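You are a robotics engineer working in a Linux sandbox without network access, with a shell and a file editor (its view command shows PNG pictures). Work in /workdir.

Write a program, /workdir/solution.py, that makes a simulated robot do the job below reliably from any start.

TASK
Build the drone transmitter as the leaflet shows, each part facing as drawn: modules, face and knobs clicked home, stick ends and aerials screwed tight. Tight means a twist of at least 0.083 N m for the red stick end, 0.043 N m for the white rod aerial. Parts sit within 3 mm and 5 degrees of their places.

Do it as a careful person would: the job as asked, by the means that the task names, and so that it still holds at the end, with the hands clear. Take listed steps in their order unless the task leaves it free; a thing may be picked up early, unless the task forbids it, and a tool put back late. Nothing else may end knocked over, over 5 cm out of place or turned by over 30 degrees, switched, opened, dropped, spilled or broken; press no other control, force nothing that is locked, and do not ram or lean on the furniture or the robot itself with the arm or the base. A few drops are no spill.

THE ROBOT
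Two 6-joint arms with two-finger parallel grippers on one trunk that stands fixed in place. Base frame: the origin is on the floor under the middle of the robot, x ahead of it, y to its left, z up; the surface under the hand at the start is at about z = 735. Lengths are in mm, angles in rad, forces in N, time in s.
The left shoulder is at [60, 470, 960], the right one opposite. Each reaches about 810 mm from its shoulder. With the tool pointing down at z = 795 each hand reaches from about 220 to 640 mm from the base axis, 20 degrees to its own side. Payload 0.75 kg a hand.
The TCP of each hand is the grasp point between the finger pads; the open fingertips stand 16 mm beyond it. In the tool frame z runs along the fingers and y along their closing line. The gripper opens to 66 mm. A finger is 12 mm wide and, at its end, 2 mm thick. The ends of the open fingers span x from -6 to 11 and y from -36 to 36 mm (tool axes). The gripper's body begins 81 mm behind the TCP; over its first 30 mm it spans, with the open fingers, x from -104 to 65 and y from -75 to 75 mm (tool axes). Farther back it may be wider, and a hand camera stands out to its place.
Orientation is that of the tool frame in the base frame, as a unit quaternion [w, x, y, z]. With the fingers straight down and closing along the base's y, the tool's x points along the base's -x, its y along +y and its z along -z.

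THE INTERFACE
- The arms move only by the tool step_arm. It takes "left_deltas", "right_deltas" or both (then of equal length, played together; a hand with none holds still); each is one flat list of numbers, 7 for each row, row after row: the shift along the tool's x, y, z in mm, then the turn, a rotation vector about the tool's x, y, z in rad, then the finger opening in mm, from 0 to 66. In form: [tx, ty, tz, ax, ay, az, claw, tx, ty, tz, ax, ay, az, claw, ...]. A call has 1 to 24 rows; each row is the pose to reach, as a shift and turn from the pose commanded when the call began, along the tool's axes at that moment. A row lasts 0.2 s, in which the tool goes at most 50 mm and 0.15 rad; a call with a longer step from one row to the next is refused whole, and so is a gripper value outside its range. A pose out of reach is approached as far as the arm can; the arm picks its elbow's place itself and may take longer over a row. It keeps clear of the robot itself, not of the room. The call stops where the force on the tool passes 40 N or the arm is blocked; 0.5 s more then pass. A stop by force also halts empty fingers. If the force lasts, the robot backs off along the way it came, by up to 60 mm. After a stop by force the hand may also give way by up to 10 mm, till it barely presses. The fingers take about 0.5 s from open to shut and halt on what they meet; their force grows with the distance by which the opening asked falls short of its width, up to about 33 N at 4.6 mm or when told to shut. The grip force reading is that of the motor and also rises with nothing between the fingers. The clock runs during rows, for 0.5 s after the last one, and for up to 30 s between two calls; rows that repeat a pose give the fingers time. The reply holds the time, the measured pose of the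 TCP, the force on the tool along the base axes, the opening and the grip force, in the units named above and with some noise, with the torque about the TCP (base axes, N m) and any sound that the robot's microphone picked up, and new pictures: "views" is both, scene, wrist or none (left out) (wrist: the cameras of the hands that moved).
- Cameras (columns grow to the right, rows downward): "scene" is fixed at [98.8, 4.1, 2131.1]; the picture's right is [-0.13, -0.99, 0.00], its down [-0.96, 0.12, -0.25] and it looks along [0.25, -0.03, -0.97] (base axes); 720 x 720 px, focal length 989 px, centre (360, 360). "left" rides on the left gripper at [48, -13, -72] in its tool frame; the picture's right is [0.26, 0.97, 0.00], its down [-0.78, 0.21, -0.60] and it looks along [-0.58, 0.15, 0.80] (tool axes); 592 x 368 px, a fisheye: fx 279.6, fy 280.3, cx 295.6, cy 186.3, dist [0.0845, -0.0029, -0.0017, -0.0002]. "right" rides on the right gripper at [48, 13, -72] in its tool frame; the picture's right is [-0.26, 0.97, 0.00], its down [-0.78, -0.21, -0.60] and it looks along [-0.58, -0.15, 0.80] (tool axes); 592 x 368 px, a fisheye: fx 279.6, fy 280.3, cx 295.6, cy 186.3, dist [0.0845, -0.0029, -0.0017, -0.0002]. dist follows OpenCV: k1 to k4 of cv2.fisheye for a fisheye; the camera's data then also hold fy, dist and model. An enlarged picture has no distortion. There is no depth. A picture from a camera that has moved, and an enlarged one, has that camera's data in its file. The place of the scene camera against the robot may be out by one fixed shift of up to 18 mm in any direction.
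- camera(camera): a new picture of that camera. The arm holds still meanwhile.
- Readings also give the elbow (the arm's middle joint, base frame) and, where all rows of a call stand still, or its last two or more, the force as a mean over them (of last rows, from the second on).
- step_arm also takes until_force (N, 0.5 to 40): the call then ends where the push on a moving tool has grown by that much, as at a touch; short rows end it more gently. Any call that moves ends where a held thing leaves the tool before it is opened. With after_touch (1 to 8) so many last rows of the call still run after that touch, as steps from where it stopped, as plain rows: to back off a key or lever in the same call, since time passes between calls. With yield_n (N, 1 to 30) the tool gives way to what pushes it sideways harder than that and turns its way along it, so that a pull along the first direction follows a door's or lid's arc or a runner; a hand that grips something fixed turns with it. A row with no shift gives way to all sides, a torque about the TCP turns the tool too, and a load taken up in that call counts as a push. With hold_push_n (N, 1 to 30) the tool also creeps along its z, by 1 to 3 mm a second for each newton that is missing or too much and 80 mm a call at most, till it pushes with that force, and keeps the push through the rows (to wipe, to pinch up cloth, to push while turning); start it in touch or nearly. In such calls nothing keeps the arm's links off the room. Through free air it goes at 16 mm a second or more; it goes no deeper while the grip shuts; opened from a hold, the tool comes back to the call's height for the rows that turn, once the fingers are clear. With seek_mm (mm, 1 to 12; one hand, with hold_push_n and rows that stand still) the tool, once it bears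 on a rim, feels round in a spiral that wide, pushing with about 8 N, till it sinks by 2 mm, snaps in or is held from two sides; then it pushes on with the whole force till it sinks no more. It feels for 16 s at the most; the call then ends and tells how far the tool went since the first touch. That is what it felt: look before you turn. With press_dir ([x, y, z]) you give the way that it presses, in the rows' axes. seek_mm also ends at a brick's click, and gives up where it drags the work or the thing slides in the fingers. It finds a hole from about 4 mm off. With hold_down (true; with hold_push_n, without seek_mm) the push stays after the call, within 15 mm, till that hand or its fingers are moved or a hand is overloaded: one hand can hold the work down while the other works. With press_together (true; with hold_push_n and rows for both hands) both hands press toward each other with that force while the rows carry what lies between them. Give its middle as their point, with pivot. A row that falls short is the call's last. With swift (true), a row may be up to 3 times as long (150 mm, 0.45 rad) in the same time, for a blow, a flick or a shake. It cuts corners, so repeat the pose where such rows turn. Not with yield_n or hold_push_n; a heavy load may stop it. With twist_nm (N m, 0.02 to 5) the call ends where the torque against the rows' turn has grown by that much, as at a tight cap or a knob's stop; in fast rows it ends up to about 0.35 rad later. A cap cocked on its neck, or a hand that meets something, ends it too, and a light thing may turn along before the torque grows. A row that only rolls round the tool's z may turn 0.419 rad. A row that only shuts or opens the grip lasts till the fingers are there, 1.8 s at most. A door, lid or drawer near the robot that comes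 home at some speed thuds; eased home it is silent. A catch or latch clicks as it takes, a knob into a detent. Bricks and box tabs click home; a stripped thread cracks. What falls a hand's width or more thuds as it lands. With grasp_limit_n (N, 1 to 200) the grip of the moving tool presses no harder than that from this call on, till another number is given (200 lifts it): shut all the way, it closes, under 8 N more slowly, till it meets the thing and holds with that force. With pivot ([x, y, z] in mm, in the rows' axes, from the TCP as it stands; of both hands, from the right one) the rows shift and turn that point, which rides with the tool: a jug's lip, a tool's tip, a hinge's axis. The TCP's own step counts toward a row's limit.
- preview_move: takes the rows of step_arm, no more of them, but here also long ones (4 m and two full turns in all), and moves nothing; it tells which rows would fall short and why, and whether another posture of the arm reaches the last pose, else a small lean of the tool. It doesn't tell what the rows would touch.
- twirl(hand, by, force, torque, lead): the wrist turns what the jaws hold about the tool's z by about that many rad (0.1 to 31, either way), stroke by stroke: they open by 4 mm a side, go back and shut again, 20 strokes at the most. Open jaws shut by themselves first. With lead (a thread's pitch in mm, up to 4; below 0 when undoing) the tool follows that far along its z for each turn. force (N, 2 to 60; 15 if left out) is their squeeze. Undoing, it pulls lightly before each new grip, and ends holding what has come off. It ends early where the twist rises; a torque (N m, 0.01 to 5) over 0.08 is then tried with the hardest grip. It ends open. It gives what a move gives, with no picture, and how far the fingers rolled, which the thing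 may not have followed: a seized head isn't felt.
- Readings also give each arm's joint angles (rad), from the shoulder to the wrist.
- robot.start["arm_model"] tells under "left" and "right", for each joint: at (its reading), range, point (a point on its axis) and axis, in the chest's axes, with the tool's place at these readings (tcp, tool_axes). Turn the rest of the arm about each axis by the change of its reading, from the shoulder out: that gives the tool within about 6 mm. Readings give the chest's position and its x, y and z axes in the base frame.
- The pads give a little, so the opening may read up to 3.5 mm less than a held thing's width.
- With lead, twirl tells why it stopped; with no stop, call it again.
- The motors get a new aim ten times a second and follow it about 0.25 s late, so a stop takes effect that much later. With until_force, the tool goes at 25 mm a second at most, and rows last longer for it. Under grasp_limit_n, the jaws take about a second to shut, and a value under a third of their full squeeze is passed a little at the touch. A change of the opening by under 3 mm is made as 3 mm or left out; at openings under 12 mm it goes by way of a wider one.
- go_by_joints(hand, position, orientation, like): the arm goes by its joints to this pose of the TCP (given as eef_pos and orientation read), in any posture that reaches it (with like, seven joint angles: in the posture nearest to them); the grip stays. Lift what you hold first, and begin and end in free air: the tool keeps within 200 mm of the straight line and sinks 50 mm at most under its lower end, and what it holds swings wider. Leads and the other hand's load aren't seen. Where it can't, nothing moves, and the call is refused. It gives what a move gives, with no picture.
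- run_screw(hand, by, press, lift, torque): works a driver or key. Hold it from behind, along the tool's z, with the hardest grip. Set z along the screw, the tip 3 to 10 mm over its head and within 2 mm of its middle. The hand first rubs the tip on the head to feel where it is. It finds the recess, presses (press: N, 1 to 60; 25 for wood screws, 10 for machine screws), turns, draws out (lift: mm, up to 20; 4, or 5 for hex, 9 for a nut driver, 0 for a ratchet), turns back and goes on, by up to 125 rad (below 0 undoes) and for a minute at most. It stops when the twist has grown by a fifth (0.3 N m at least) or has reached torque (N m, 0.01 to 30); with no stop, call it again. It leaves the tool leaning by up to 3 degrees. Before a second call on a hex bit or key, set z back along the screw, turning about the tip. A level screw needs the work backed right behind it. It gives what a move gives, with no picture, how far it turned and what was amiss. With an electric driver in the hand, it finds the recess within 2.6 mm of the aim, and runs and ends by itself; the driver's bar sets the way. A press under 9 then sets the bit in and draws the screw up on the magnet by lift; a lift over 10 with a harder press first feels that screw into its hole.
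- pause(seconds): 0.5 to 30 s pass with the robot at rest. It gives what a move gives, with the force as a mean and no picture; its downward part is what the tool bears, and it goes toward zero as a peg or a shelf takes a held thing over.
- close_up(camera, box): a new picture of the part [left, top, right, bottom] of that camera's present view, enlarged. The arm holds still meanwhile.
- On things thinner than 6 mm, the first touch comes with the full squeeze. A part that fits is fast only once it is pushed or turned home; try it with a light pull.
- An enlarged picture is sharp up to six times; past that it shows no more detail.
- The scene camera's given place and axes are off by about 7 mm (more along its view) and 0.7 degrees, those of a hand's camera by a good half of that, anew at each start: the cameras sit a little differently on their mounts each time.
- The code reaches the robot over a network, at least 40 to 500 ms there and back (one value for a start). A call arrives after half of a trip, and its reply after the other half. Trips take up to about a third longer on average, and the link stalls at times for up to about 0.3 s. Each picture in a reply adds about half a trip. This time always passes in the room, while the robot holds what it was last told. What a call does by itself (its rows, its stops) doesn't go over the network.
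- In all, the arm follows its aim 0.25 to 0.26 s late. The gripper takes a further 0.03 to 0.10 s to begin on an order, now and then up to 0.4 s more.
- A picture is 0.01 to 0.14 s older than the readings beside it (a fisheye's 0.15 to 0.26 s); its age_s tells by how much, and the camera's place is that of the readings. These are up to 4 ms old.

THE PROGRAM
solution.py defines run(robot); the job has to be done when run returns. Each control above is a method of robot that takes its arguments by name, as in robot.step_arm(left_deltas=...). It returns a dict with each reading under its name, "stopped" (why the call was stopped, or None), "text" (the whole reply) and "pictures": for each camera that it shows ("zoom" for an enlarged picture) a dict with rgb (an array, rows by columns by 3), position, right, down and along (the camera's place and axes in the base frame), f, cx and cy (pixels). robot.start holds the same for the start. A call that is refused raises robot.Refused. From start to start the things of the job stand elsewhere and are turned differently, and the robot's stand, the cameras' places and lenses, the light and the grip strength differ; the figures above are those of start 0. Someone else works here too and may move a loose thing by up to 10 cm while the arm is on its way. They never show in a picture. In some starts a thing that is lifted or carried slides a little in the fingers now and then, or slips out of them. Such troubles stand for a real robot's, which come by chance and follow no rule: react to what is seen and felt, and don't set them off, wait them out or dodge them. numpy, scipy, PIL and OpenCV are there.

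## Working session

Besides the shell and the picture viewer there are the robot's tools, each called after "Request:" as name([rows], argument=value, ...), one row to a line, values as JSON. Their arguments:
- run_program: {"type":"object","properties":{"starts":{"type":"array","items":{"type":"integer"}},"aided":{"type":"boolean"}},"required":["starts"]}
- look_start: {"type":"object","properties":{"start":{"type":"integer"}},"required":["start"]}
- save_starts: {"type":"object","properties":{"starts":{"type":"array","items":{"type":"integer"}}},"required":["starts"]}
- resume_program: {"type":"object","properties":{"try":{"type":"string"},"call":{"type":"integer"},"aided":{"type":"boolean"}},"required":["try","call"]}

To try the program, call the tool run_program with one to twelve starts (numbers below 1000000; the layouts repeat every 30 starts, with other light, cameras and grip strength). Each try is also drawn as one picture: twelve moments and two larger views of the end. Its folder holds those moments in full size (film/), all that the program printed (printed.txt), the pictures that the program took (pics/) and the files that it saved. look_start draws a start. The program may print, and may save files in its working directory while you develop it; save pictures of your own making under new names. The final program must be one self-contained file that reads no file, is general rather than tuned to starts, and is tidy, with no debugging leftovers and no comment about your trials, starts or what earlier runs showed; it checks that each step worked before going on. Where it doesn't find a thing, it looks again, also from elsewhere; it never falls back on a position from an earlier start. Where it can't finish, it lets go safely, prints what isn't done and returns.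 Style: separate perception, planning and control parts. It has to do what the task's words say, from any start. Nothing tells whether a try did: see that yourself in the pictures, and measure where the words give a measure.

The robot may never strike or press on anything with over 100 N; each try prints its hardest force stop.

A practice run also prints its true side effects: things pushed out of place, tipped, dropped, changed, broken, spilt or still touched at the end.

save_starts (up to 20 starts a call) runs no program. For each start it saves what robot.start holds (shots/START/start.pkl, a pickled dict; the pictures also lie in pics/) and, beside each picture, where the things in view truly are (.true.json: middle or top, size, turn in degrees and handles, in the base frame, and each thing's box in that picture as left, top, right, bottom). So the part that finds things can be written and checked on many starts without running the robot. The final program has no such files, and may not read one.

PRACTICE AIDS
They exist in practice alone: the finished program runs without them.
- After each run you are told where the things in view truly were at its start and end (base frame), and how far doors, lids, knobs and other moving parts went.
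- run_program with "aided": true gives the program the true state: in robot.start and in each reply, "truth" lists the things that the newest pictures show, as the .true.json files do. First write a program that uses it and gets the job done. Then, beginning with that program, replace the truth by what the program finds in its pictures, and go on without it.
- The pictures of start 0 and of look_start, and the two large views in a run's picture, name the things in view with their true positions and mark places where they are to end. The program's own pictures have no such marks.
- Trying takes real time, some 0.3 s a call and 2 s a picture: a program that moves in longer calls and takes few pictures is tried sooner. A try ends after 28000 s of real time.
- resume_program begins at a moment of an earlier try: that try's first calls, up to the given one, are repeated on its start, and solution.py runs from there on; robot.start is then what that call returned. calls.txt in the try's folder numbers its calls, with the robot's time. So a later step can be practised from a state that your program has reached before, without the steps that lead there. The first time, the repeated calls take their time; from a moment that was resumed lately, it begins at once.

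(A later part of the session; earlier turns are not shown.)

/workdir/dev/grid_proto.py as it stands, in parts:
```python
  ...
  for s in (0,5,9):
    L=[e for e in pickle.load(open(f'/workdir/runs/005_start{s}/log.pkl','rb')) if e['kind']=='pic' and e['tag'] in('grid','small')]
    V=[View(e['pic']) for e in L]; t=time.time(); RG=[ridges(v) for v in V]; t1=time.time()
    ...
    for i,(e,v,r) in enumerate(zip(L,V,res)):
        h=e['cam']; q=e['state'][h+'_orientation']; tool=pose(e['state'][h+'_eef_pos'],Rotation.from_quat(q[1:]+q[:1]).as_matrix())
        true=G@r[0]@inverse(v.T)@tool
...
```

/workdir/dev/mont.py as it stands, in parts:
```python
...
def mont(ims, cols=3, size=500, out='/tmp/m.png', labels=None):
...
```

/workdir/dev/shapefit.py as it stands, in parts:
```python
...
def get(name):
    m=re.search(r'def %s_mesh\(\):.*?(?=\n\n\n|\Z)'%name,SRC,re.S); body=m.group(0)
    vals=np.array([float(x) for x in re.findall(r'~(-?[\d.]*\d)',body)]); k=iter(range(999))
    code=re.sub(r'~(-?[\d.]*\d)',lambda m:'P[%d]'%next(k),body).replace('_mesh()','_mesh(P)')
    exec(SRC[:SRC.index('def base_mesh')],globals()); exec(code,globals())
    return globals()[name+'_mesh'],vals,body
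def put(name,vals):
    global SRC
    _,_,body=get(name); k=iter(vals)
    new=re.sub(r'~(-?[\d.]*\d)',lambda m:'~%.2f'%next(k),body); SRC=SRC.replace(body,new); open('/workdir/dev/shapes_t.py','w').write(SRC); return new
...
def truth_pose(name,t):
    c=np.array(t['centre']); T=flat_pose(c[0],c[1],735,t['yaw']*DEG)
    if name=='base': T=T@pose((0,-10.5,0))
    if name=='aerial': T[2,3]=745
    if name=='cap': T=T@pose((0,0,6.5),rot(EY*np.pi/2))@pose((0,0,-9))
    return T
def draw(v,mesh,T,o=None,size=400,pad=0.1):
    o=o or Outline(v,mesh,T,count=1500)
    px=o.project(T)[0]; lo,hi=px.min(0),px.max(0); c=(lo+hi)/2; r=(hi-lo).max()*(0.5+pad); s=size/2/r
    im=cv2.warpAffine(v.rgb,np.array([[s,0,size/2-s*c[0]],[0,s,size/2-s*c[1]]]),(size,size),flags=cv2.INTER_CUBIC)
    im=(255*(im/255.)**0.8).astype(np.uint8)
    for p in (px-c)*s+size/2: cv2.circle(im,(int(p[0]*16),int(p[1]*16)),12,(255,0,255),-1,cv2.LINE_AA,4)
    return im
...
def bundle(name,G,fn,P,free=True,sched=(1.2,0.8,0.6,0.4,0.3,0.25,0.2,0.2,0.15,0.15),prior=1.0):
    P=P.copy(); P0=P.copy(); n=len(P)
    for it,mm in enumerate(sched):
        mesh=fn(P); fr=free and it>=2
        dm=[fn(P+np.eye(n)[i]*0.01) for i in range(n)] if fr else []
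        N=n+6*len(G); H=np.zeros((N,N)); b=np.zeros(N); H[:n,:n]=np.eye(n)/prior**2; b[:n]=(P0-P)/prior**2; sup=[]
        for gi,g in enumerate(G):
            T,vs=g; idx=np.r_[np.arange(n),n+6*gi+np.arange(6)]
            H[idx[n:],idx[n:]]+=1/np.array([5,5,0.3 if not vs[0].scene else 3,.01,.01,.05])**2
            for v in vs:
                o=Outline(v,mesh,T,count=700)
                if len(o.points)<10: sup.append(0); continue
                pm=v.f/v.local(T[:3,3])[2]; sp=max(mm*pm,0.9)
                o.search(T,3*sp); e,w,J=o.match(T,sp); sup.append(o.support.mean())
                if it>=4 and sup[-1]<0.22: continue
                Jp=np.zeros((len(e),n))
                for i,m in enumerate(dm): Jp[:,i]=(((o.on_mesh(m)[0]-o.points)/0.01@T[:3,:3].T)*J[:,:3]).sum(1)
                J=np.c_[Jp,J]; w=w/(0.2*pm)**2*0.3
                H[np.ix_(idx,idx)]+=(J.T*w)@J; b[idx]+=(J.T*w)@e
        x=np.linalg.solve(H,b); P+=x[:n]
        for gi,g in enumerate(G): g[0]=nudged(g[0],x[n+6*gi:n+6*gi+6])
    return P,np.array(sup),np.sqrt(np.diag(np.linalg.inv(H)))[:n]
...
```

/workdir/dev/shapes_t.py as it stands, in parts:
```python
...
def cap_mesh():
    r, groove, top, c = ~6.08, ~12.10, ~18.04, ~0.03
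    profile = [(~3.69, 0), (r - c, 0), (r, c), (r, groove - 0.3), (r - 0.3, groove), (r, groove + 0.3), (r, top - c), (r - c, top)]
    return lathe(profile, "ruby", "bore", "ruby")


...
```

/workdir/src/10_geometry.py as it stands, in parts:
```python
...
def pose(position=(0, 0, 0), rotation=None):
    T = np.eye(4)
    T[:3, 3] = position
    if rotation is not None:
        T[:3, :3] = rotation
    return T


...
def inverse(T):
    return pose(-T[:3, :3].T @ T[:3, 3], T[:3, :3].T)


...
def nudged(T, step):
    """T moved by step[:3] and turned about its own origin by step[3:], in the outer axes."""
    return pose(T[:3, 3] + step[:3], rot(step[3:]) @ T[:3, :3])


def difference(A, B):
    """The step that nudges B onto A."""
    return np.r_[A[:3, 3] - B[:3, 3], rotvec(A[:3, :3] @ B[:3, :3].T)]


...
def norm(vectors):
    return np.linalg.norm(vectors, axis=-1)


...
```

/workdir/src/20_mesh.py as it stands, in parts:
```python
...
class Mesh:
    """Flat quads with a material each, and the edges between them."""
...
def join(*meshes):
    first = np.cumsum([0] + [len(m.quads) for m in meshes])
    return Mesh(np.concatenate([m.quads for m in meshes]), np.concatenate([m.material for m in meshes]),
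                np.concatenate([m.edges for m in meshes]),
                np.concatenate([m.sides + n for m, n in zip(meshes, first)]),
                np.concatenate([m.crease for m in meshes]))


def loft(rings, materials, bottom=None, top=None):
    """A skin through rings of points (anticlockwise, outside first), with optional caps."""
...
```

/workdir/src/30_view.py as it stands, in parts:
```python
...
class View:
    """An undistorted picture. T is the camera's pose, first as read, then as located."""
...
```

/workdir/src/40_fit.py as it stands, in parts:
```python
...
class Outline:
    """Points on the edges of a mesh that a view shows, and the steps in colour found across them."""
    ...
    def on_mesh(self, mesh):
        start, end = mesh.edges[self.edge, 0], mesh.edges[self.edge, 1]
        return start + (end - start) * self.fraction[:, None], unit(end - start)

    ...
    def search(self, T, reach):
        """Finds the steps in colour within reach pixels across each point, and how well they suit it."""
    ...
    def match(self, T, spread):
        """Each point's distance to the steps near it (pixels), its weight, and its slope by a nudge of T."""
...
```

View /tmp/m.png

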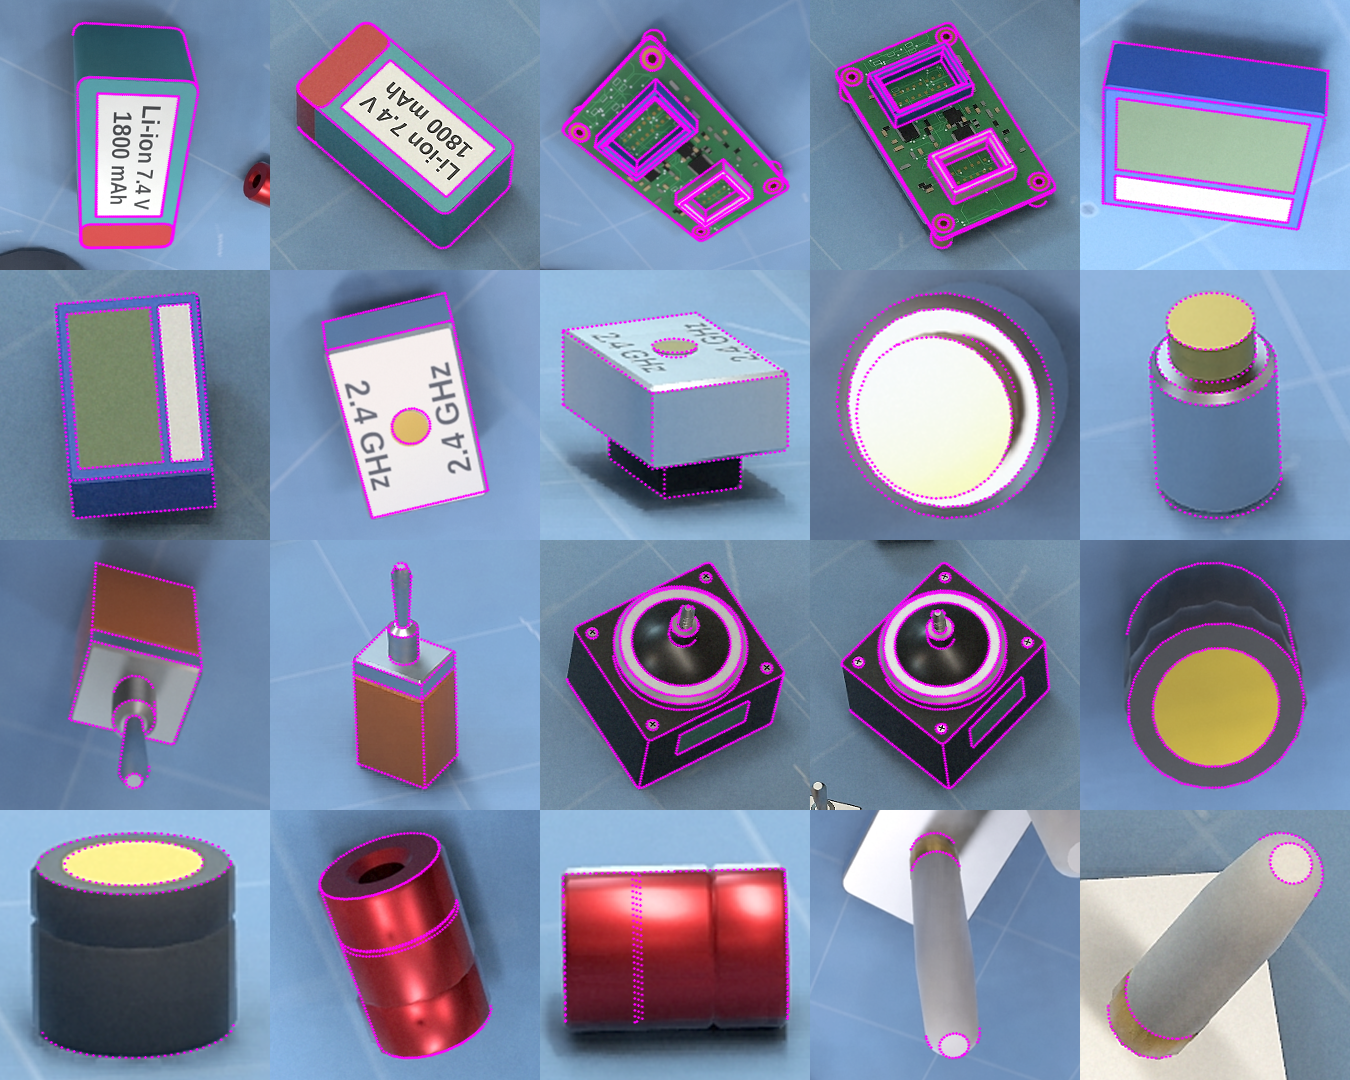

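```bash
cd /workdir && export OPENBLAS_NUM_THREADS=1 && sed -i 's/rot(EY\*np.pi\/2))@pose((0,0,-9))/rot(-EY*np.pi\/2))@pose((0,0,-9))/; s/np.array(\[5,5,0.3 if/np.array([5,5,0.001 if/' dev/shapefit.py && sed -i 's/~6.08, ~12.10, ~18.04, ~0.03/~6.3, ~12.0, ~18.0, ~0.4/; s/(~3.69, 0)/(~2.6, 0)/' dev/shapes_t.py && python3 dev/shapefit.py 300 base cap | grep -E "floor, rim, wall, chamfer, tab|top, thick|pr, pz|lug\)|groove|support"
cat >> dev/shapes_t.py <<'EOF'


def finger_mesh():
    rows = [(-84, -20, 20, 8.0, 27.5), (-64, -22, 22, 8.0, 27.5), (-54, -29, ~29.0, 7.0, ~27.0), (-44, ~-25.0, ~24.0, ~6.0, ~26.5),
            (-35, ~-21.4, ~20.4, ~5.0, ~24.5), (16, ~-1.0, ~11.0, ~0.0, ~1.6)]
    rings = [[(x1, y1, z), (x0, y1, z), (x0, y0, z), (x1, y0, z)] for z, x0, x1, y0, y1 in rows]
    return loft(rings, ["finger"] * 5, "finger", "finger")
EOF
cat > dev/fingerfit.py <<'EOF'
__name__='x'; exec(open('/workdir/dev/shapefit.py').read())
fn,P,_=get('finger'); P0=P.copy()
def mirror(m):
    s=np.array([1,-1,1]); return Mesh((m.quads*s)[:,::-1],m.material,m.edges*s,m.sides,m.crease)
def hand(P,g):
    f=fn(P).at(0,g/2); return join(f,mirror(f))
G=[]
for s in (0,5,9):
    L=[e for e in pickle.load(open(f'runs/005_start{s}/log.pkl','rb')) if e['kind']=='pic' and 'finger' in e['tag']]
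    for h in ('right','left'):
        vs=[]
        for e in L:
            if e['cam']==h and e['state'][h+'_finger_gap']>5:
                q=e['state'][h+'_orientation']; tool=pose(e['state'][h+'_eef_pos'],Rotation.from_quat(q[1:]+q[:1]).as_matrix())
                v=View(e['pic']); v.T=inverse(tool)@v.read; v.g=e['state'][h+'_finger_gap']; vs.append(v)
        for v in vs: v.T=vs[0].T
        G.append([np.eye(4),vs,s,h])
        if s==0: print(h,vs[0].T[:3])
def sil(v,m,T):
    o=Outline(v,m,T,count=400); k=norm(o.contrast)>0.6
    o.edge,o.fraction,o.points,o.tangents,o.contrast=o.edge[k],o.fraction[k],o.points[k],o.tangents[k],o.contrast[k]; return o
n=len(P)
for it,mm in enumerate((6,5,4,3,2,1.5,1,1,0.7,0.5,0.5,0.4,0.3,0.3,0.2,0.2,0.2)):
    N=n+6*len(G); H=np.zeros((N,N)); b=np.zeros(N); pr=0.01 if it<5 else 2; H[:n,:n]=np.eye(n)/pr**2; b[:n]=(P0-P)/pr**2; sup=[]
    for gi,g in enumerate(G):
        T,vs=g[:2]; idx=np.r_[np.arange(n),n+6*gi+np.arange(6)]; w0=1/np.array([3,3,3,.005,.005,.005])**2
        H[idx[n:],idx[n:]]+=w0; b[idx[n:]]-=w0*difference(T,np.eye(4))
        for v in vs:
            o=sil(v,hand(P,v.g),T); pm=v.f/90; sp=max(mm*pm,1); o.search(T,3*sp); e,w,J=o.match(T,sp); sup.append(o.support.mean())
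            Jp=np.zeros((len(e),n))
            if it>=5:
              for i in range(n): Jp[:,i]=(((o.on_mesh(hand(P+np.eye(n)[i]*.01,v.g))[0]-o.points)/0.01@T[:3,:3].T)*J[:,:3]).sum(1)
            J=np.c_[Jp,J]; w=w/(max(mm,0.3)*pm)**2*0.2; H[np.ix_(idx,idx)]+=(J.T*w)@J; b[idx]+=(J.T*w)@e
    x=np.linalg.solve(H,b); P=P+x[:n]
    for gi,g in enumerate(G): g[0]=nudged(g[0],x[n+6*gi:n+6*gi+6])
print(put('finger',P)); print(np.array(sup)[:12])
for g in G: print(g[2:],difference(g[0],np.eye(4))/[1,1,1,DEG,DEG,DEG])
mont([draw(v,None,G[0][0],sil(v,hand(P,v.g),G[0][0]),450,0.02) for v in [G[0][1][i] for i in (0,1,6,7)]],4,400)
EOF
python3 dev/fingerfit.py
```

```text
base support [0.73 0.68 0.62 0.69 0.71 0.72 0.78 0.52 0.15 0.79]
    floor, rim, wall, chamfer, tab, ring, lug = ~6.11, ~13.82, ~3.26, ~1.51, ~25.56, ~13.56, ~18.74
    top, thick, outer, inner = ~19.73, ~3.06, ~11.49, ~8.27
        *[pair(lathe([(pr, floor), (pr, pz), (pt, ph)], "grey", top="grey", facets=10), px, y)
          for pr, pz, pt, ph, px in [(~1.60, ~16.34, ~0.79, ~19.97, ~18.53)] for y in (~46.97, ~-19.10)],
        *[pair(lathe([(r, lug), (r, ~25.88), (~1.30, ~27.82)], "brass", top="brass", facets=16), ~40.00, ~81.03) for r in [~2.78]],
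cap support [0.27 0.49 0.14 0.21 0.23 0.28 0.57 0.31 0.37 0.51 0.54 0.61 0.45 0.24 0.38 0.67 0.71 0.59 0.67 0.67 0.63 0.63]
    r, groove, top, c = ~6.10, ~12.14, ~18.04, ~0.02
    profile = [(~3.33, 0), (r - c, 0), (r, c), (r, groove - 0.3), (r - 0.3, groove), (r, groove + 0.3), (r, top - c), (r - c, top)]
right [[ -0.26  -0.78  -0.58  48.01]
 [  0.97  -0.21  -0.15  12.8 ]
 [ -0.    -0.6    0.8  -72.87]]
left [[  0.26  -0.77  -0.58  48.56]
 [  0.97   0.21   0.15 -13.38]
 [ -0.    -0.6    0.8  -71.99]]
def finger_mesh():
    rows = [(-84, -20, 20, 8.0, 27.5), (-64, -22, 22, 8.0, 27.5), (-54, -29, ~23.35, 7.0, ~28.21), (-44, ~-25.88, ~20.06, ~6.01, ~25.19),
            (-35, ~-22.39, ~15.49, ~5.04, ~24.43), (16, ~-4.59, ~5.28, ~0.07, ~1.81)]
    rings = [[(x1, y1, z), (x0, y1, z), (x0, y0, z), (x1, y0, z)] for z, x0, x1, y0, y1 in rows]
    return loft(rings, ["finger"] * 5, "finger", "finger")

[0.94 0.94 0.95 0.9  0.95 0.95 0.86 0.94 0.8  0.96 0.95 0.94]
[0, 'right'] [ 4.23  0.12 -7.4  -0.25  0.25 -0.04]
[0, 'left'] [ 4.09  5.21  0.6  -0.2   0.57 -0.55]
[5, 'right'] [ 5.56  2.14 -2.47 -0.09 -0.26 -0.29]
[5, 'left'] [ 4.47 -2.89 -0.93  0.06  0.08  0.01]
[9, 'right'] [ 3.58 -1.59 -6.74  0.16 -0.12 -0.05]
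[9, 'left'] [-0.05  0.31  4.66 -0.1   0.15  0.03]
```

View /tmp/m.png

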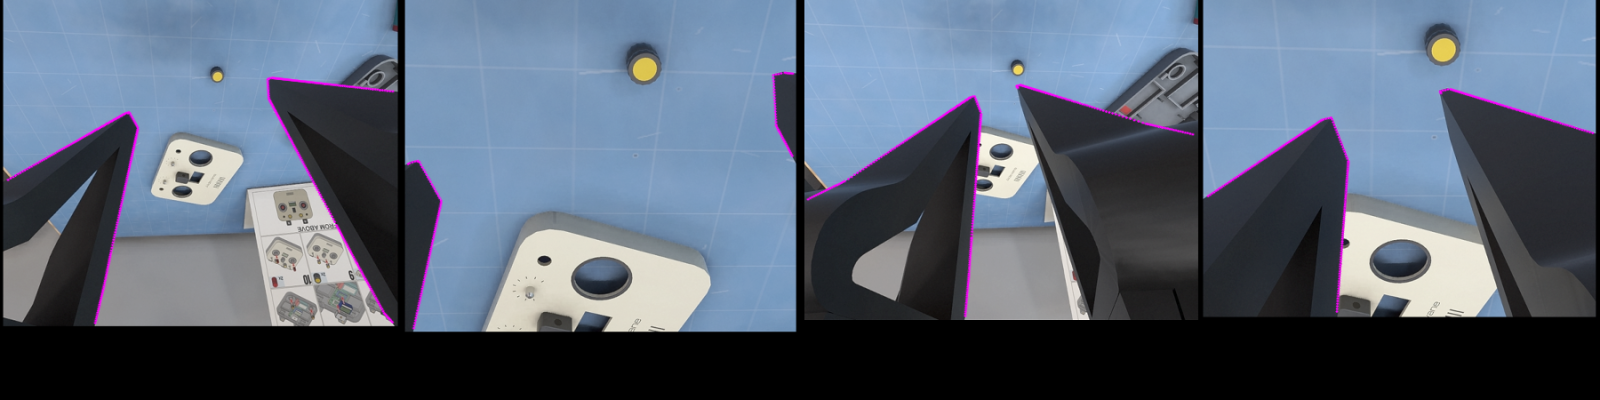

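```bash
cd /workdir; ls -la . src dev; cat src/*.py
```

```text
.:
total 44
drwxr-xr-x  8 agent agent 4096 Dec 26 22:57 .
drwxr-xr-x 22 root  root  4096 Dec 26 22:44 ..
drwxr-xr-x  2 agent agent 4096 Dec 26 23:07 dev
drwxr-xr-x  2 agent agent 4096 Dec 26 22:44 pics
drwxr-xr-x 14 agent agent 4096 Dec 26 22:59 runs
drwxr-xr-x 22 agent agent 4096 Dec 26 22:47 shots
-rw-r--r--  1 agent agent 4702 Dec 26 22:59 solution.py
drwxr-xr-x  2 agent agent 4096 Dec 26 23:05 src
drwxr-xr-x  3 agent agent 4096 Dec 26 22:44 start0

dev:
total 1335292
drwxr-xr-x 2 agent agent      4096 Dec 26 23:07 .
drwxr-xr-x 8 agent agent      4096 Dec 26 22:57 ..
-rw-r--r-- 1 agent agent 104712849 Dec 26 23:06 G_aerial.pkl
-rw-r--r-- 1 agent agent  62652521 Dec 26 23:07 G_base.pkl
-rw-r--r-- 1 agent agent  67910028 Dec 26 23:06 G_battery.pkl
-rw-r--r-- 1 agent agent  62652521 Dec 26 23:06 G_board.pkl
-rw-r--r-- 1 agent agent 135819717 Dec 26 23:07 G_cap.pkl
-rw-r--r-- 1 agent agent 104712849 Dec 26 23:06 G_display.pkl
-rw-r--r-- 1 agent agent  67910028 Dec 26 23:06 G_face.pkl
-rw-r--r-- 1 agent agent 104712849 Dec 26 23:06 G_knob.pkl
-rw-r--r-- 1 agent agent 135819717 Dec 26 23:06 G_motor.pkl
-rw-r--r-- 1 agent agent  67910028 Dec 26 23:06 G_radio.pkl
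-rw-r--r-- 1 agent agent  62214102 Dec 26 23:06 G_stick.pkl
-rw-r--r-- 1 agent agent 130562210 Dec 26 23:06 G_toggle.pkl
-rw-r--r-- 1 agent agent    107837 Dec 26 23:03 cal0.pkl
-rw-r--r-- 1 agent agent    107837 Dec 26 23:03 cal5.pkl
-rw-r--r-- 1 agent agent    107835 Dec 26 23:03 cal9.pkl
-rw-r--r-- 1 agent agent      2559 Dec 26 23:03 cal_proto.py
-rw-r--r-- 1 agent agent 259289725 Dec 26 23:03 close.pkl
-rw-r--r-- 1 agent agent       693 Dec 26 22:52 crops.py
-rw-r--r-- 1 agent agent      2287 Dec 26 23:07 fingerfit.py
-rw-r--r-- 1 agent agent      4570 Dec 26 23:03 grid_proto.py
-rw-r--r-- 1 agent agent      1942 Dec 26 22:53 mini.py
-rw-r--r-- 1 agent agent       801 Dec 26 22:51 mont.py
-rw-r--r-- 1 agent agent       785 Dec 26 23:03 prep.py
-rw-r--r-- 1 agent agent      5434 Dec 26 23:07 shapefit.py
-rw-r--r-- 1 agent agent      6207 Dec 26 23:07 shapes_t.py
-rw-r--r-- 1 agent agent      5608 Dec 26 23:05 shapes_t0.py

src:
total 36
drwxr-xr-x 2 agent agent 4096 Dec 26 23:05 .
drwxr-xr-x 8 agent agent 4096 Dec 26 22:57 ..
-rw-r--r-- 1 agent agent  407 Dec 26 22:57 00_head.py
-rw-r--r-- 1 agent agent 1922 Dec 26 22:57 10_geometry.py
-rw-r--r-- 1 agent agent 6128 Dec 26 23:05 20_mesh.py
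-rw-r--r-- 1 agent agent 3229 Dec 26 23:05 30_view.py
-rw-r--r-- 1 agent agent 5391 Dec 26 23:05 40_fit.py
"""Builds the drone transmitter of the leaflet with two soft arms.

Sections: geometry, shapes of the parts, perception, planning, control, the job.
Lengths are in mm, angles in rad. A pose is a 4 x 4 matrix.
"""
import itertools
from dataclasses import dataclass, field

import cv2
import numpy as np
from scipy.spatial import ConvexHull
from scipy.spatial.transform import Rotation

cv2.setNumThreads(1)


# =============================================================================
# Geometry
# =============================================================================

DEG = np.pi / 180
EX, EY, EZ = np.eye(3)


def rot(vector):
    return cv2.Rodrigues(np.asarray(vector, float).reshape(3))[0]


def rotvec(matrix):
    return Rotation.from_matrix(matrix[:3, :3]).as_rotvec()


def pose(position=(0, 0, 0), rotation=None):
    T = np.eye(4)
    T[:3, 3] = position
    if rotation is not None:
        T[:3, :3] = rotation
    return T


def flat_pose(x, y, z, yaw=0.0):
    return pose((x, y, z), rot(EZ * yaw))


def inverse(T):
    return pose(-T[:3, :3].T @ T[:3, 3], T[:3, :3].T)


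def apply(T, points):
    return np.asarray(points, float) @ T[:3, :3].T + T[:3, 3]


def shifted(T, shift):
    """T moved along the axes of the frame that it is given in."""
    return pose(T[:3, 3] + shift, T[:3, :3])


def nudged(T, step):
    """T moved by step[:3] and turned about its own origin by step[3:], in the outer axes."""
    return pose(T[:3, 3] + step[:3], rot(step[3:]) @ T[:3, :3])


def difference(A, B):
    """The step that nudges B onto A."""
    return np.r_[A[:3, 3] - B[:3, 3], rotvec(A[:3, :3] @ B[:3, :3].T)]


def yaw_of(T):
    return np.arctan2(T[1, 0], T[0, 0])


def wrap(angle, period=2 * np.pi):
    return (angle + period / 2) % period - period / 2


def norm(vectors):
    return np.linalg.norm(vectors, axis=-1)


def unit(vectors):
    vectors = np.asarray(vectors, float)
    return vectors / np.maximum(norm(vectors), 1e-12)[..., None]


def heading(angle):
    return np.array([np.cos(angle), np.sin(angle), 0.0])


def turn_between(a, b):
    """The shortest rotation vector that takes the unit vector a to b."""
    axis = np.cross(a, b)
    return unit(axis) * np.arctan2(norm(axis), a @ b)


def tukey(residual, limit):
    return np.clip(1 - (residual / limit) ** 2, 0, None) ** 2


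# =============================================================================
# Shapes
# =============================================================================

# Colour of each material's top face, under a light that makes the mat look as given.
COLOURS = {
    "mat": (105, 150, 205), "grey": (118, 120, 128), "cream": (235, 228, 205),
    "black": (40, 40, 44), "dark": (72, 73, 80), "red": (215, 70, 70),
    "ruby": (190, 25, 35), "teal": (60, 160, 170), "white": (235, 235, 235),
    "green": (45, 115, 65), "label": (45, 125, 95), "blue": (50, 85, 205),
    "lcd": (130, 160, 110), "orange": (225, 115, 50), "yellow": (245, 210, 60),
    "brass": (190, 150, 55), "steel": (185, 190, 198), "bore": (45, 10, 12),
    "open": (80, 110, 150), "finger": (35, 37, 42),
}
MATERIAL = {name: index for index, name in enumerate(COLOURS)}
ALBEDO = np.array(list(COLOURS.values()), np.float32)


class Mesh:
    """Flat quads with a material each, and the edges between them."""

    def __init__(self, quads, material, edges, sides, crease):
        self.quads, self.material = quads, material
        self.edges, self.sides, self.crease = edges, sides, crease
        cross = np.cross(quads[:, 2] - quads[:, 0], quads[:, 3] - quads[:, 1])
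        self.normals, self.areas = unit(cross), norm(cross) / 2
        corners = quads.reshape(-1, 3)
        self.low, self.high = corners.min(0), corners.max(0)

    def moved(self, T):
        return Mesh(apply(T, self.quads), self.material, apply(T, self.edges), self.sides, self.crease)

    def at(self, x=0.0, y=0.0, z=0.0):
        return self.moved(pose((x, y, z)))

    def surface(self, spacing):
        """Points all over the quads, at most spacing apart."""
        points = []
        for a, b, c, d in self.quads:
            u = np.linspace(0, 1, 2 + int(max(norm(b - a), norm(c - d)) / spacing))[:, None, None]
            v = np.linspace(0, 1, 2 + int(max(norm(d - a), norm(c - b)) / spacing))[None, :, None]
            points.append(((a + u * (b - a)) * (1 - v) + (d + u * (c - d)) * v).reshape(-1, 3))
        points = np.concatenate(points)
        return points[np.unique(np.round(points / (0.6 * spacing)), axis=0, return_index=True)[1]]


def join(*meshes):
    first = np.cumsum([0] + [len(m.quads) for m in meshes])
    return Mesh(np.concatenate([m.quads for m in meshes]), np.concatenate([m.material for m in meshes]),
                np.concatenate([m.edges for m in meshes]),
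                np.concatenate([m.sides + n for m, n in zip(meshes, first)]),
                np.concatenate([m.crease for m in meshes]))


def loft(rings, materials, bottom=None, top=None):
    """A skin through rings of points (anticlockwise, outside first), with optional caps."""
    rings = np.asarray(rings, float)
    count, n = rings.shape[:2]
    i, j = np.arange(n), np.roll(np.arange(n), -1)
    quads = [np.stack([a[i], a[j], b[j], b[i]], 1) for a, b in zip(rings, rings[1:])]
    names = [name for name in materials for _ in i]
    bands = [band * n + i for band in range(count - 1)]
    ends = []
    for name, ring, band in ((bottom, rings[0][::-1], 0), (top, rings[-1], -1)):
        if name is None:
            ends.append(bands[band] if bands else np.zeros(n, int))
            continue
        ends.append(np.full(n, len(names)))
        k = np.arange(n // 2 - 1)
        quads.append(np.stack([ring[k], ring[k + 1], ring[n - 2 - k], ring[n - 1 - k]], 1))
        names += [name] * len(k)
    faces = [ends[0]] + bands + [ends[1]]
    edges = [np.stack([ring[i], ring[j]], 1) for ring in rings]
    sides = [np.stack(pair, 1) for pair in zip(faces, faces[1:])]
    edges += [np.stack([a[j], b[j]], 1) for a, b in zip(rings, rings[1:])]
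    sides += [np.stack([band[i], band[j]], 1) for band in bands]
    mesh = Mesh(np.concatenate(quads), np.array([MATERIAL[name] for name in names]),
                np.concatenate(edges), np.concatenate(sides), None)
    a, b = mesh.sides.T
    mesh.crease = ((a == b) | (mesh.material[a] != mesh.material[b])
                   | ((mesh.normals[a] * mesh.normals[b]).sum(1) < np.cos(35 * DEG)))
    return mesh


def outline(half_x, half_y, radius, z, steps):
    """A rectangle with corners rounded in so many steps; sharp with none."""
    points = []
    for quarter, (sx, sy) in enumerate(((1, 1), (-1, 1), (-1, -1), (1, -1))):
        if steps == 0:
            points.append((sx * half_x, sy * half_y, z))
            continue
        for angle in (quarter + np.linspace(0, 1, steps + 1)) * np.pi / 2:
            points.append((sx * (half_x - radius) + radius * np.cos(angle),
                           sy * (half_y - radius) + radius * np.sin(angle), z))
    return points


def bands_of(profile, material):
    """Each step of a profile may name the material that is used from the band before it on."""
    names = []
    for step in profile[1:]:
        material = step[2] if len(step) > 2 else material
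        names.append(material)
    return names


def prism(half_x, half_y, profile, material, radius=0.0, steps=0, bottom=None, top=None):
    """A (rounded) rectangle swept along a profile of (outward offset, z)."""
    rings = [outline(half_x + o, half_y + o, max(radius + o, 0.2), z, steps) for o, z, *_ in profile]
    return loft(rings, bands_of(profile, material), bottom, top)


def lathe(profile, material, bottom=None, top=None, facets=24):
    """A round body from a profile of (radius, z)."""
    angles = np.arange(facets) * 2 * np.pi / facets
    rings = [np.c_[r * np.cos(angles), r * np.sin(angles), np.full(facets, z)] for r, z, *_ in profile]
    return loft(rings, bands_of(profile, material), bottom, top)


def box(half_x, half_y, z0, z1, material, radius=0.0, steps=0):
    return prism(half_x, half_y, [(0, z0), (0, z1)], material, radius, steps, material, material)


def patch(half_x, half_y, z, material):
    return prism(half_x, half_y, [(0, z + 0.03)], material, top=material)


def disc(radius, z, material, facets=24):
    return lathe([(radius, z + 0.03)], material, top=material, facets=facets)


def pair(mesh, x, y):
    return join(mesh.at(-x, y), mesh.at(x, y))


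# =============================================================================
# Perception: pictures, and the camera's true place from the grid of the mat
# =============================================================================

TABLE_Z = 735.0
GRID_PITCH = 50.0


class View:
    """An undistorted picture. T is the camera's pose, first as read, then as located."""

    def __init__(self, picture):
        self.rgb = picture["rgb"]
        self.f = float(picture["f"])
        self.centre = np.array([picture["cx"], picture["cy"]], float) - 0.5
        u, _, vt = np.linalg.svd(np.array([picture["right"], picture["down"], picture["along"]], float).T)
        self.read = pose(picture["position"], u @ vt)
        self.T = self.read
        self.size = np.array(self.rgb.shape[1::-1])
        self.hand = None  # mesh of the fingers, in the camera's frame
        self.tone = np.log(cv2.GaussianBlur(self.rgb.astype(np.float32), (0, 0), 0.8) + 25)

    def local(self, points):
        return (np.asarray(points, float) - self.T[:3, 3]) @ self.T[:3, :3]

    def pixels(self, local):
        return self.f * local[..., :2] / np.maximum(local[..., 2:], 1.0) + self.centre

    def project(self, points):
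        return self.pixels(self.local(points))

    def rays(self, pixels):
        return np.c_[(pixels - self.centre) / self.f, np.ones(len(pixels))]

    def on_plane(self, pixels, z=TABLE_Z):
        rays = self.rays(pixels) @ self.T[:3, :3].T
        return self.T[:3, 3] + rays * ((z - self.T[2, 3]) / np.minimum(rays[:, 2], -1e-3))[:, None]

    def inside(self, pixels, margin=0):
        return ((pixels >= margin) & (pixels <= self.size - 1 - margin)).all(-1)


def sample(image, pixels):
    """Bilinear values of an image at pixels of shape (n, m, 2)."""
    return cv2.remap(image, pixels.astype(np.float32), None, cv2.INTER_LINEAR, borderMode=cv2.BORDER_REPLICATE)


def cast(quads, rays):
    """Depth and index of the first quad (camera frame) that each ray meets; inf and -1 for none."""
    depth, index = np.full(len(rays), np.inf), np.full(len(rays), -1)
    normals = np.cross(quads[:, 2] - quads[:, 0], quads[:, 3] - quads[:, 1])
    offsets = (normals * quads[:, 0]).sum(1)
    if len(rays) == 0:
        return depth, index
    flat = quads[..., :2] / np.maximum(quads[..., 2:], 1e-3)
    low, high = flat.min(1), flat.max(1)
    facing = (offsets < 0) & (quads[..., 2].max(1) > 0)
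    order = np.argsort(rays[:, 1])
    for part in np.array_split(order, 1 + len(rays) // 400):
        r = rays[part].astype(np.float32)
        near = np.flatnonzero(facing & (low <= r[:, :2].max(0)).all(1) & (high >= r[:, :2].min(0)).all(1))
        if len(near) == 0:
            continue
        corners = quads[near].transpose(1, 0, 2)
        walls = np.cross(corners, np.roll(corners, -1, 0)).astype(np.float32)
        hit = r @ walls[0].T <= 0
        for wall in walls[1:]:
            hit &= r @ wall.T <= 0
        i, j = np.nonzero(hit)
        i, j = part[i], near[j]
        along = offsets[j] / np.minimum((normals[j] * rays[i]).sum(1), -1e-9)
        far_first = np.argsort(-along)
        depth[i[far_first]], index[i[far_first]] = along[far_first], j[far_first]
    return depth, index


# =============================================================================
# Perception: fitting a shape to the edges in a picture
# =============================================================================

def shaded(material, normals):
    """The tone that faces of these materials and directions are expected to have."""
    return np.log(ALBEDO[material] * (0.55 + 0.45 * np.clip(normals[:, 2:], -0.3, 1)) + 25)


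class Outline:
    """Points on the edges of a mesh that a view shows, and the steps in colour found across them."""

    def __init__(self, view, mesh, T, others=(), count=500):
        self.view = view
        to_camera = inverse(view.T) @ T
        eye = inverse(to_camera)[:3, 3]
        front = ((eye - mesh.quads[:, 0]) * mesh.normals).sum(1) > 0
        a, b = front[mesh.sides.T]
        chosen = np.flatnonzero((mesh.crease & (a | b)) | (a != b))
        ends = apply(to_camera, mesh.edges[chosen])
        seen = view.pixels(ends)
        keep = (ends[..., 2].min(1) > 15) & (seen.max(1) > 0).all(1) & (seen.min(1) < view.size).all(1)
        chosen, lengths = chosen[keep], np.minimum(norm(seen[keep, 1] - seen[keep, 0]), 600)
        total = np.r_[0, np.cumsum(lengths)]
        spacing = max(total[-1] / (2 * count), 3.0)
        marks = np.arange(spacing / 2, total[-1], spacing)
        k = np.searchsorted(total, marks) - 1
        self.edge, self.fraction = chosen[k], (marks - total[k]) / lengths[k]
        self.points, self.tangents = self.on_mesh(mesh)
        pixels, normals, local = self.project(T)

        quads = np.concatenate([apply(to_camera, mesh.quads)]
                               + [view.local(other.quads) for other in others])
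        tones = np.concatenate([shaded(mesh.material, mesh.normals @ T[:3, :3].T)]
                               + [shaded(other.material, other.normals) for other in others]
                               + [shaded([MATERIAL["mat"]], EZ[None])])
        both = np.concatenate([pixels - normals, pixels + normals])
        depth, face = (x.reshape(2, -1) for x in cast(quads, view.rays(both)))
        own = (face >= 0) & (face < len(mesh.quads))
        slack = 0.6 + 4 * local[:, 2] / view.f
        keep = (view.inside(pixels, 4) & (depth.min(0) > local[:, 2] - slack)
                & (own & (depth < local[:, 2] + 3 * slack)).any(0) & (face[0] != face[1]))
        if view.hand is not None:
            wide = np.concatenate([pixels - 5 * normals, pixels + 5 * normals])
            keep &= np.isinf(cast(view.hand.quads, view.rays(wide))[0]).reshape(2, -1).all(0)
        self.contrast = (tones[face[1]] - tones[face[0]])[keep]
        self.edge, self.fraction = self.edge[keep], self.fraction[keep]
        self.points, self.tangents = self.points[keep], self.tangents[keep]
        self.spacing = spacing

    def on_mesh(self, mesh):
        start, end = mesh.edges[self.edge, 0], mesh.edges[self.edge, 1]
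        return start + (end - start) * self.fraction[:, None], unit(end - start)

    def project(self, T):
        to_camera = inverse(self.view.T) @ T
        local = apply(to_camera, self.points)
        pixels = self.view.pixels(local)
        along = unit(self.view.pixels(local + 0.05 * self.tangents @ to_camera[:3, :3].T) - pixels)
        return pixels, np.c_[-along[:, 1], along[:, 0]], local

    def search(self, T, reach):
        """Finds the steps in colour within reach pixels across each point, and how well they suit it."""
        self.origin, self.normals, _ = self.project(T)
        stride = max(1.0, reach / 14)
        steps = np.arange(-np.ceil(reach / stride) - 2, np.ceil(reach / stride) + 2.1) * stride
        line = self.origin[:, None] + steps[None, :, None] * self.normals[:, None]
        along = np.c_[self.normals[:, 1], -self.normals[:, 0]][:, None]
        profile = sum(sample(self.view.tone, line + side * along) for side in (-1.6, 0, 1.6)) / 3
        change = profile[:, 2:] - profile[:, :-2]
        size = norm(change)
        expected = norm(self.contrast)[:, None]
        agree = (change * self.contrast[:, None]).sum(2) / np.maximum(size * expected, 1e-6)
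        trust = np.clip(expected / 0.4, 0, 0.85)
        suit = size ** 2 / (size ** 2 + 0.08 ** 2) * (1 - trust + trust * np.clip(agree + 0.3, 0, 1))
        before, middle, after = size[:, :-2], size[:, 1:-1], size[:, 2:]
        peak = (middle > before) & (middle >= after)
        vertex = 0.5 * (before - after) / np.minimum(before - 2 * middle + after, -1e-9)
        self.offsets = steps[2:-2] + stride * np.where(peak, vertex, 0)
        self.suit = suit[:, 1:-1] * peak

    def match(self, T, spread):
        """Each point's distance to the steps near it (pixels), its weight, and its slope by a nudge of T."""
        view = self.view
        world = apply(T, self.points)
        local = view.local(world)
        gap = self.offsets - ((view.pixels(local) - self.origin) * self.normals).sum(1)[:, None]
        weights = self.suit * np.exp(-0.5 * (gap / spread) ** 2)
        total = weights.sum(1)
        error = (weights * gap).sum(1) / np.maximum(total, 1e-9)
        pull = np.c_[self.normals, -(self.normals * local[:, :2]).sum(1) / local[:, 2]] * (view.f / local[:, 2:])
        pull = pull @ view.T[:3, :3].T
        self.support = weights.max(1)
        return error, self.support * total / (total + 0.05), np.c_[pull, np.cross(world - T[:3, 3], pull)]
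```

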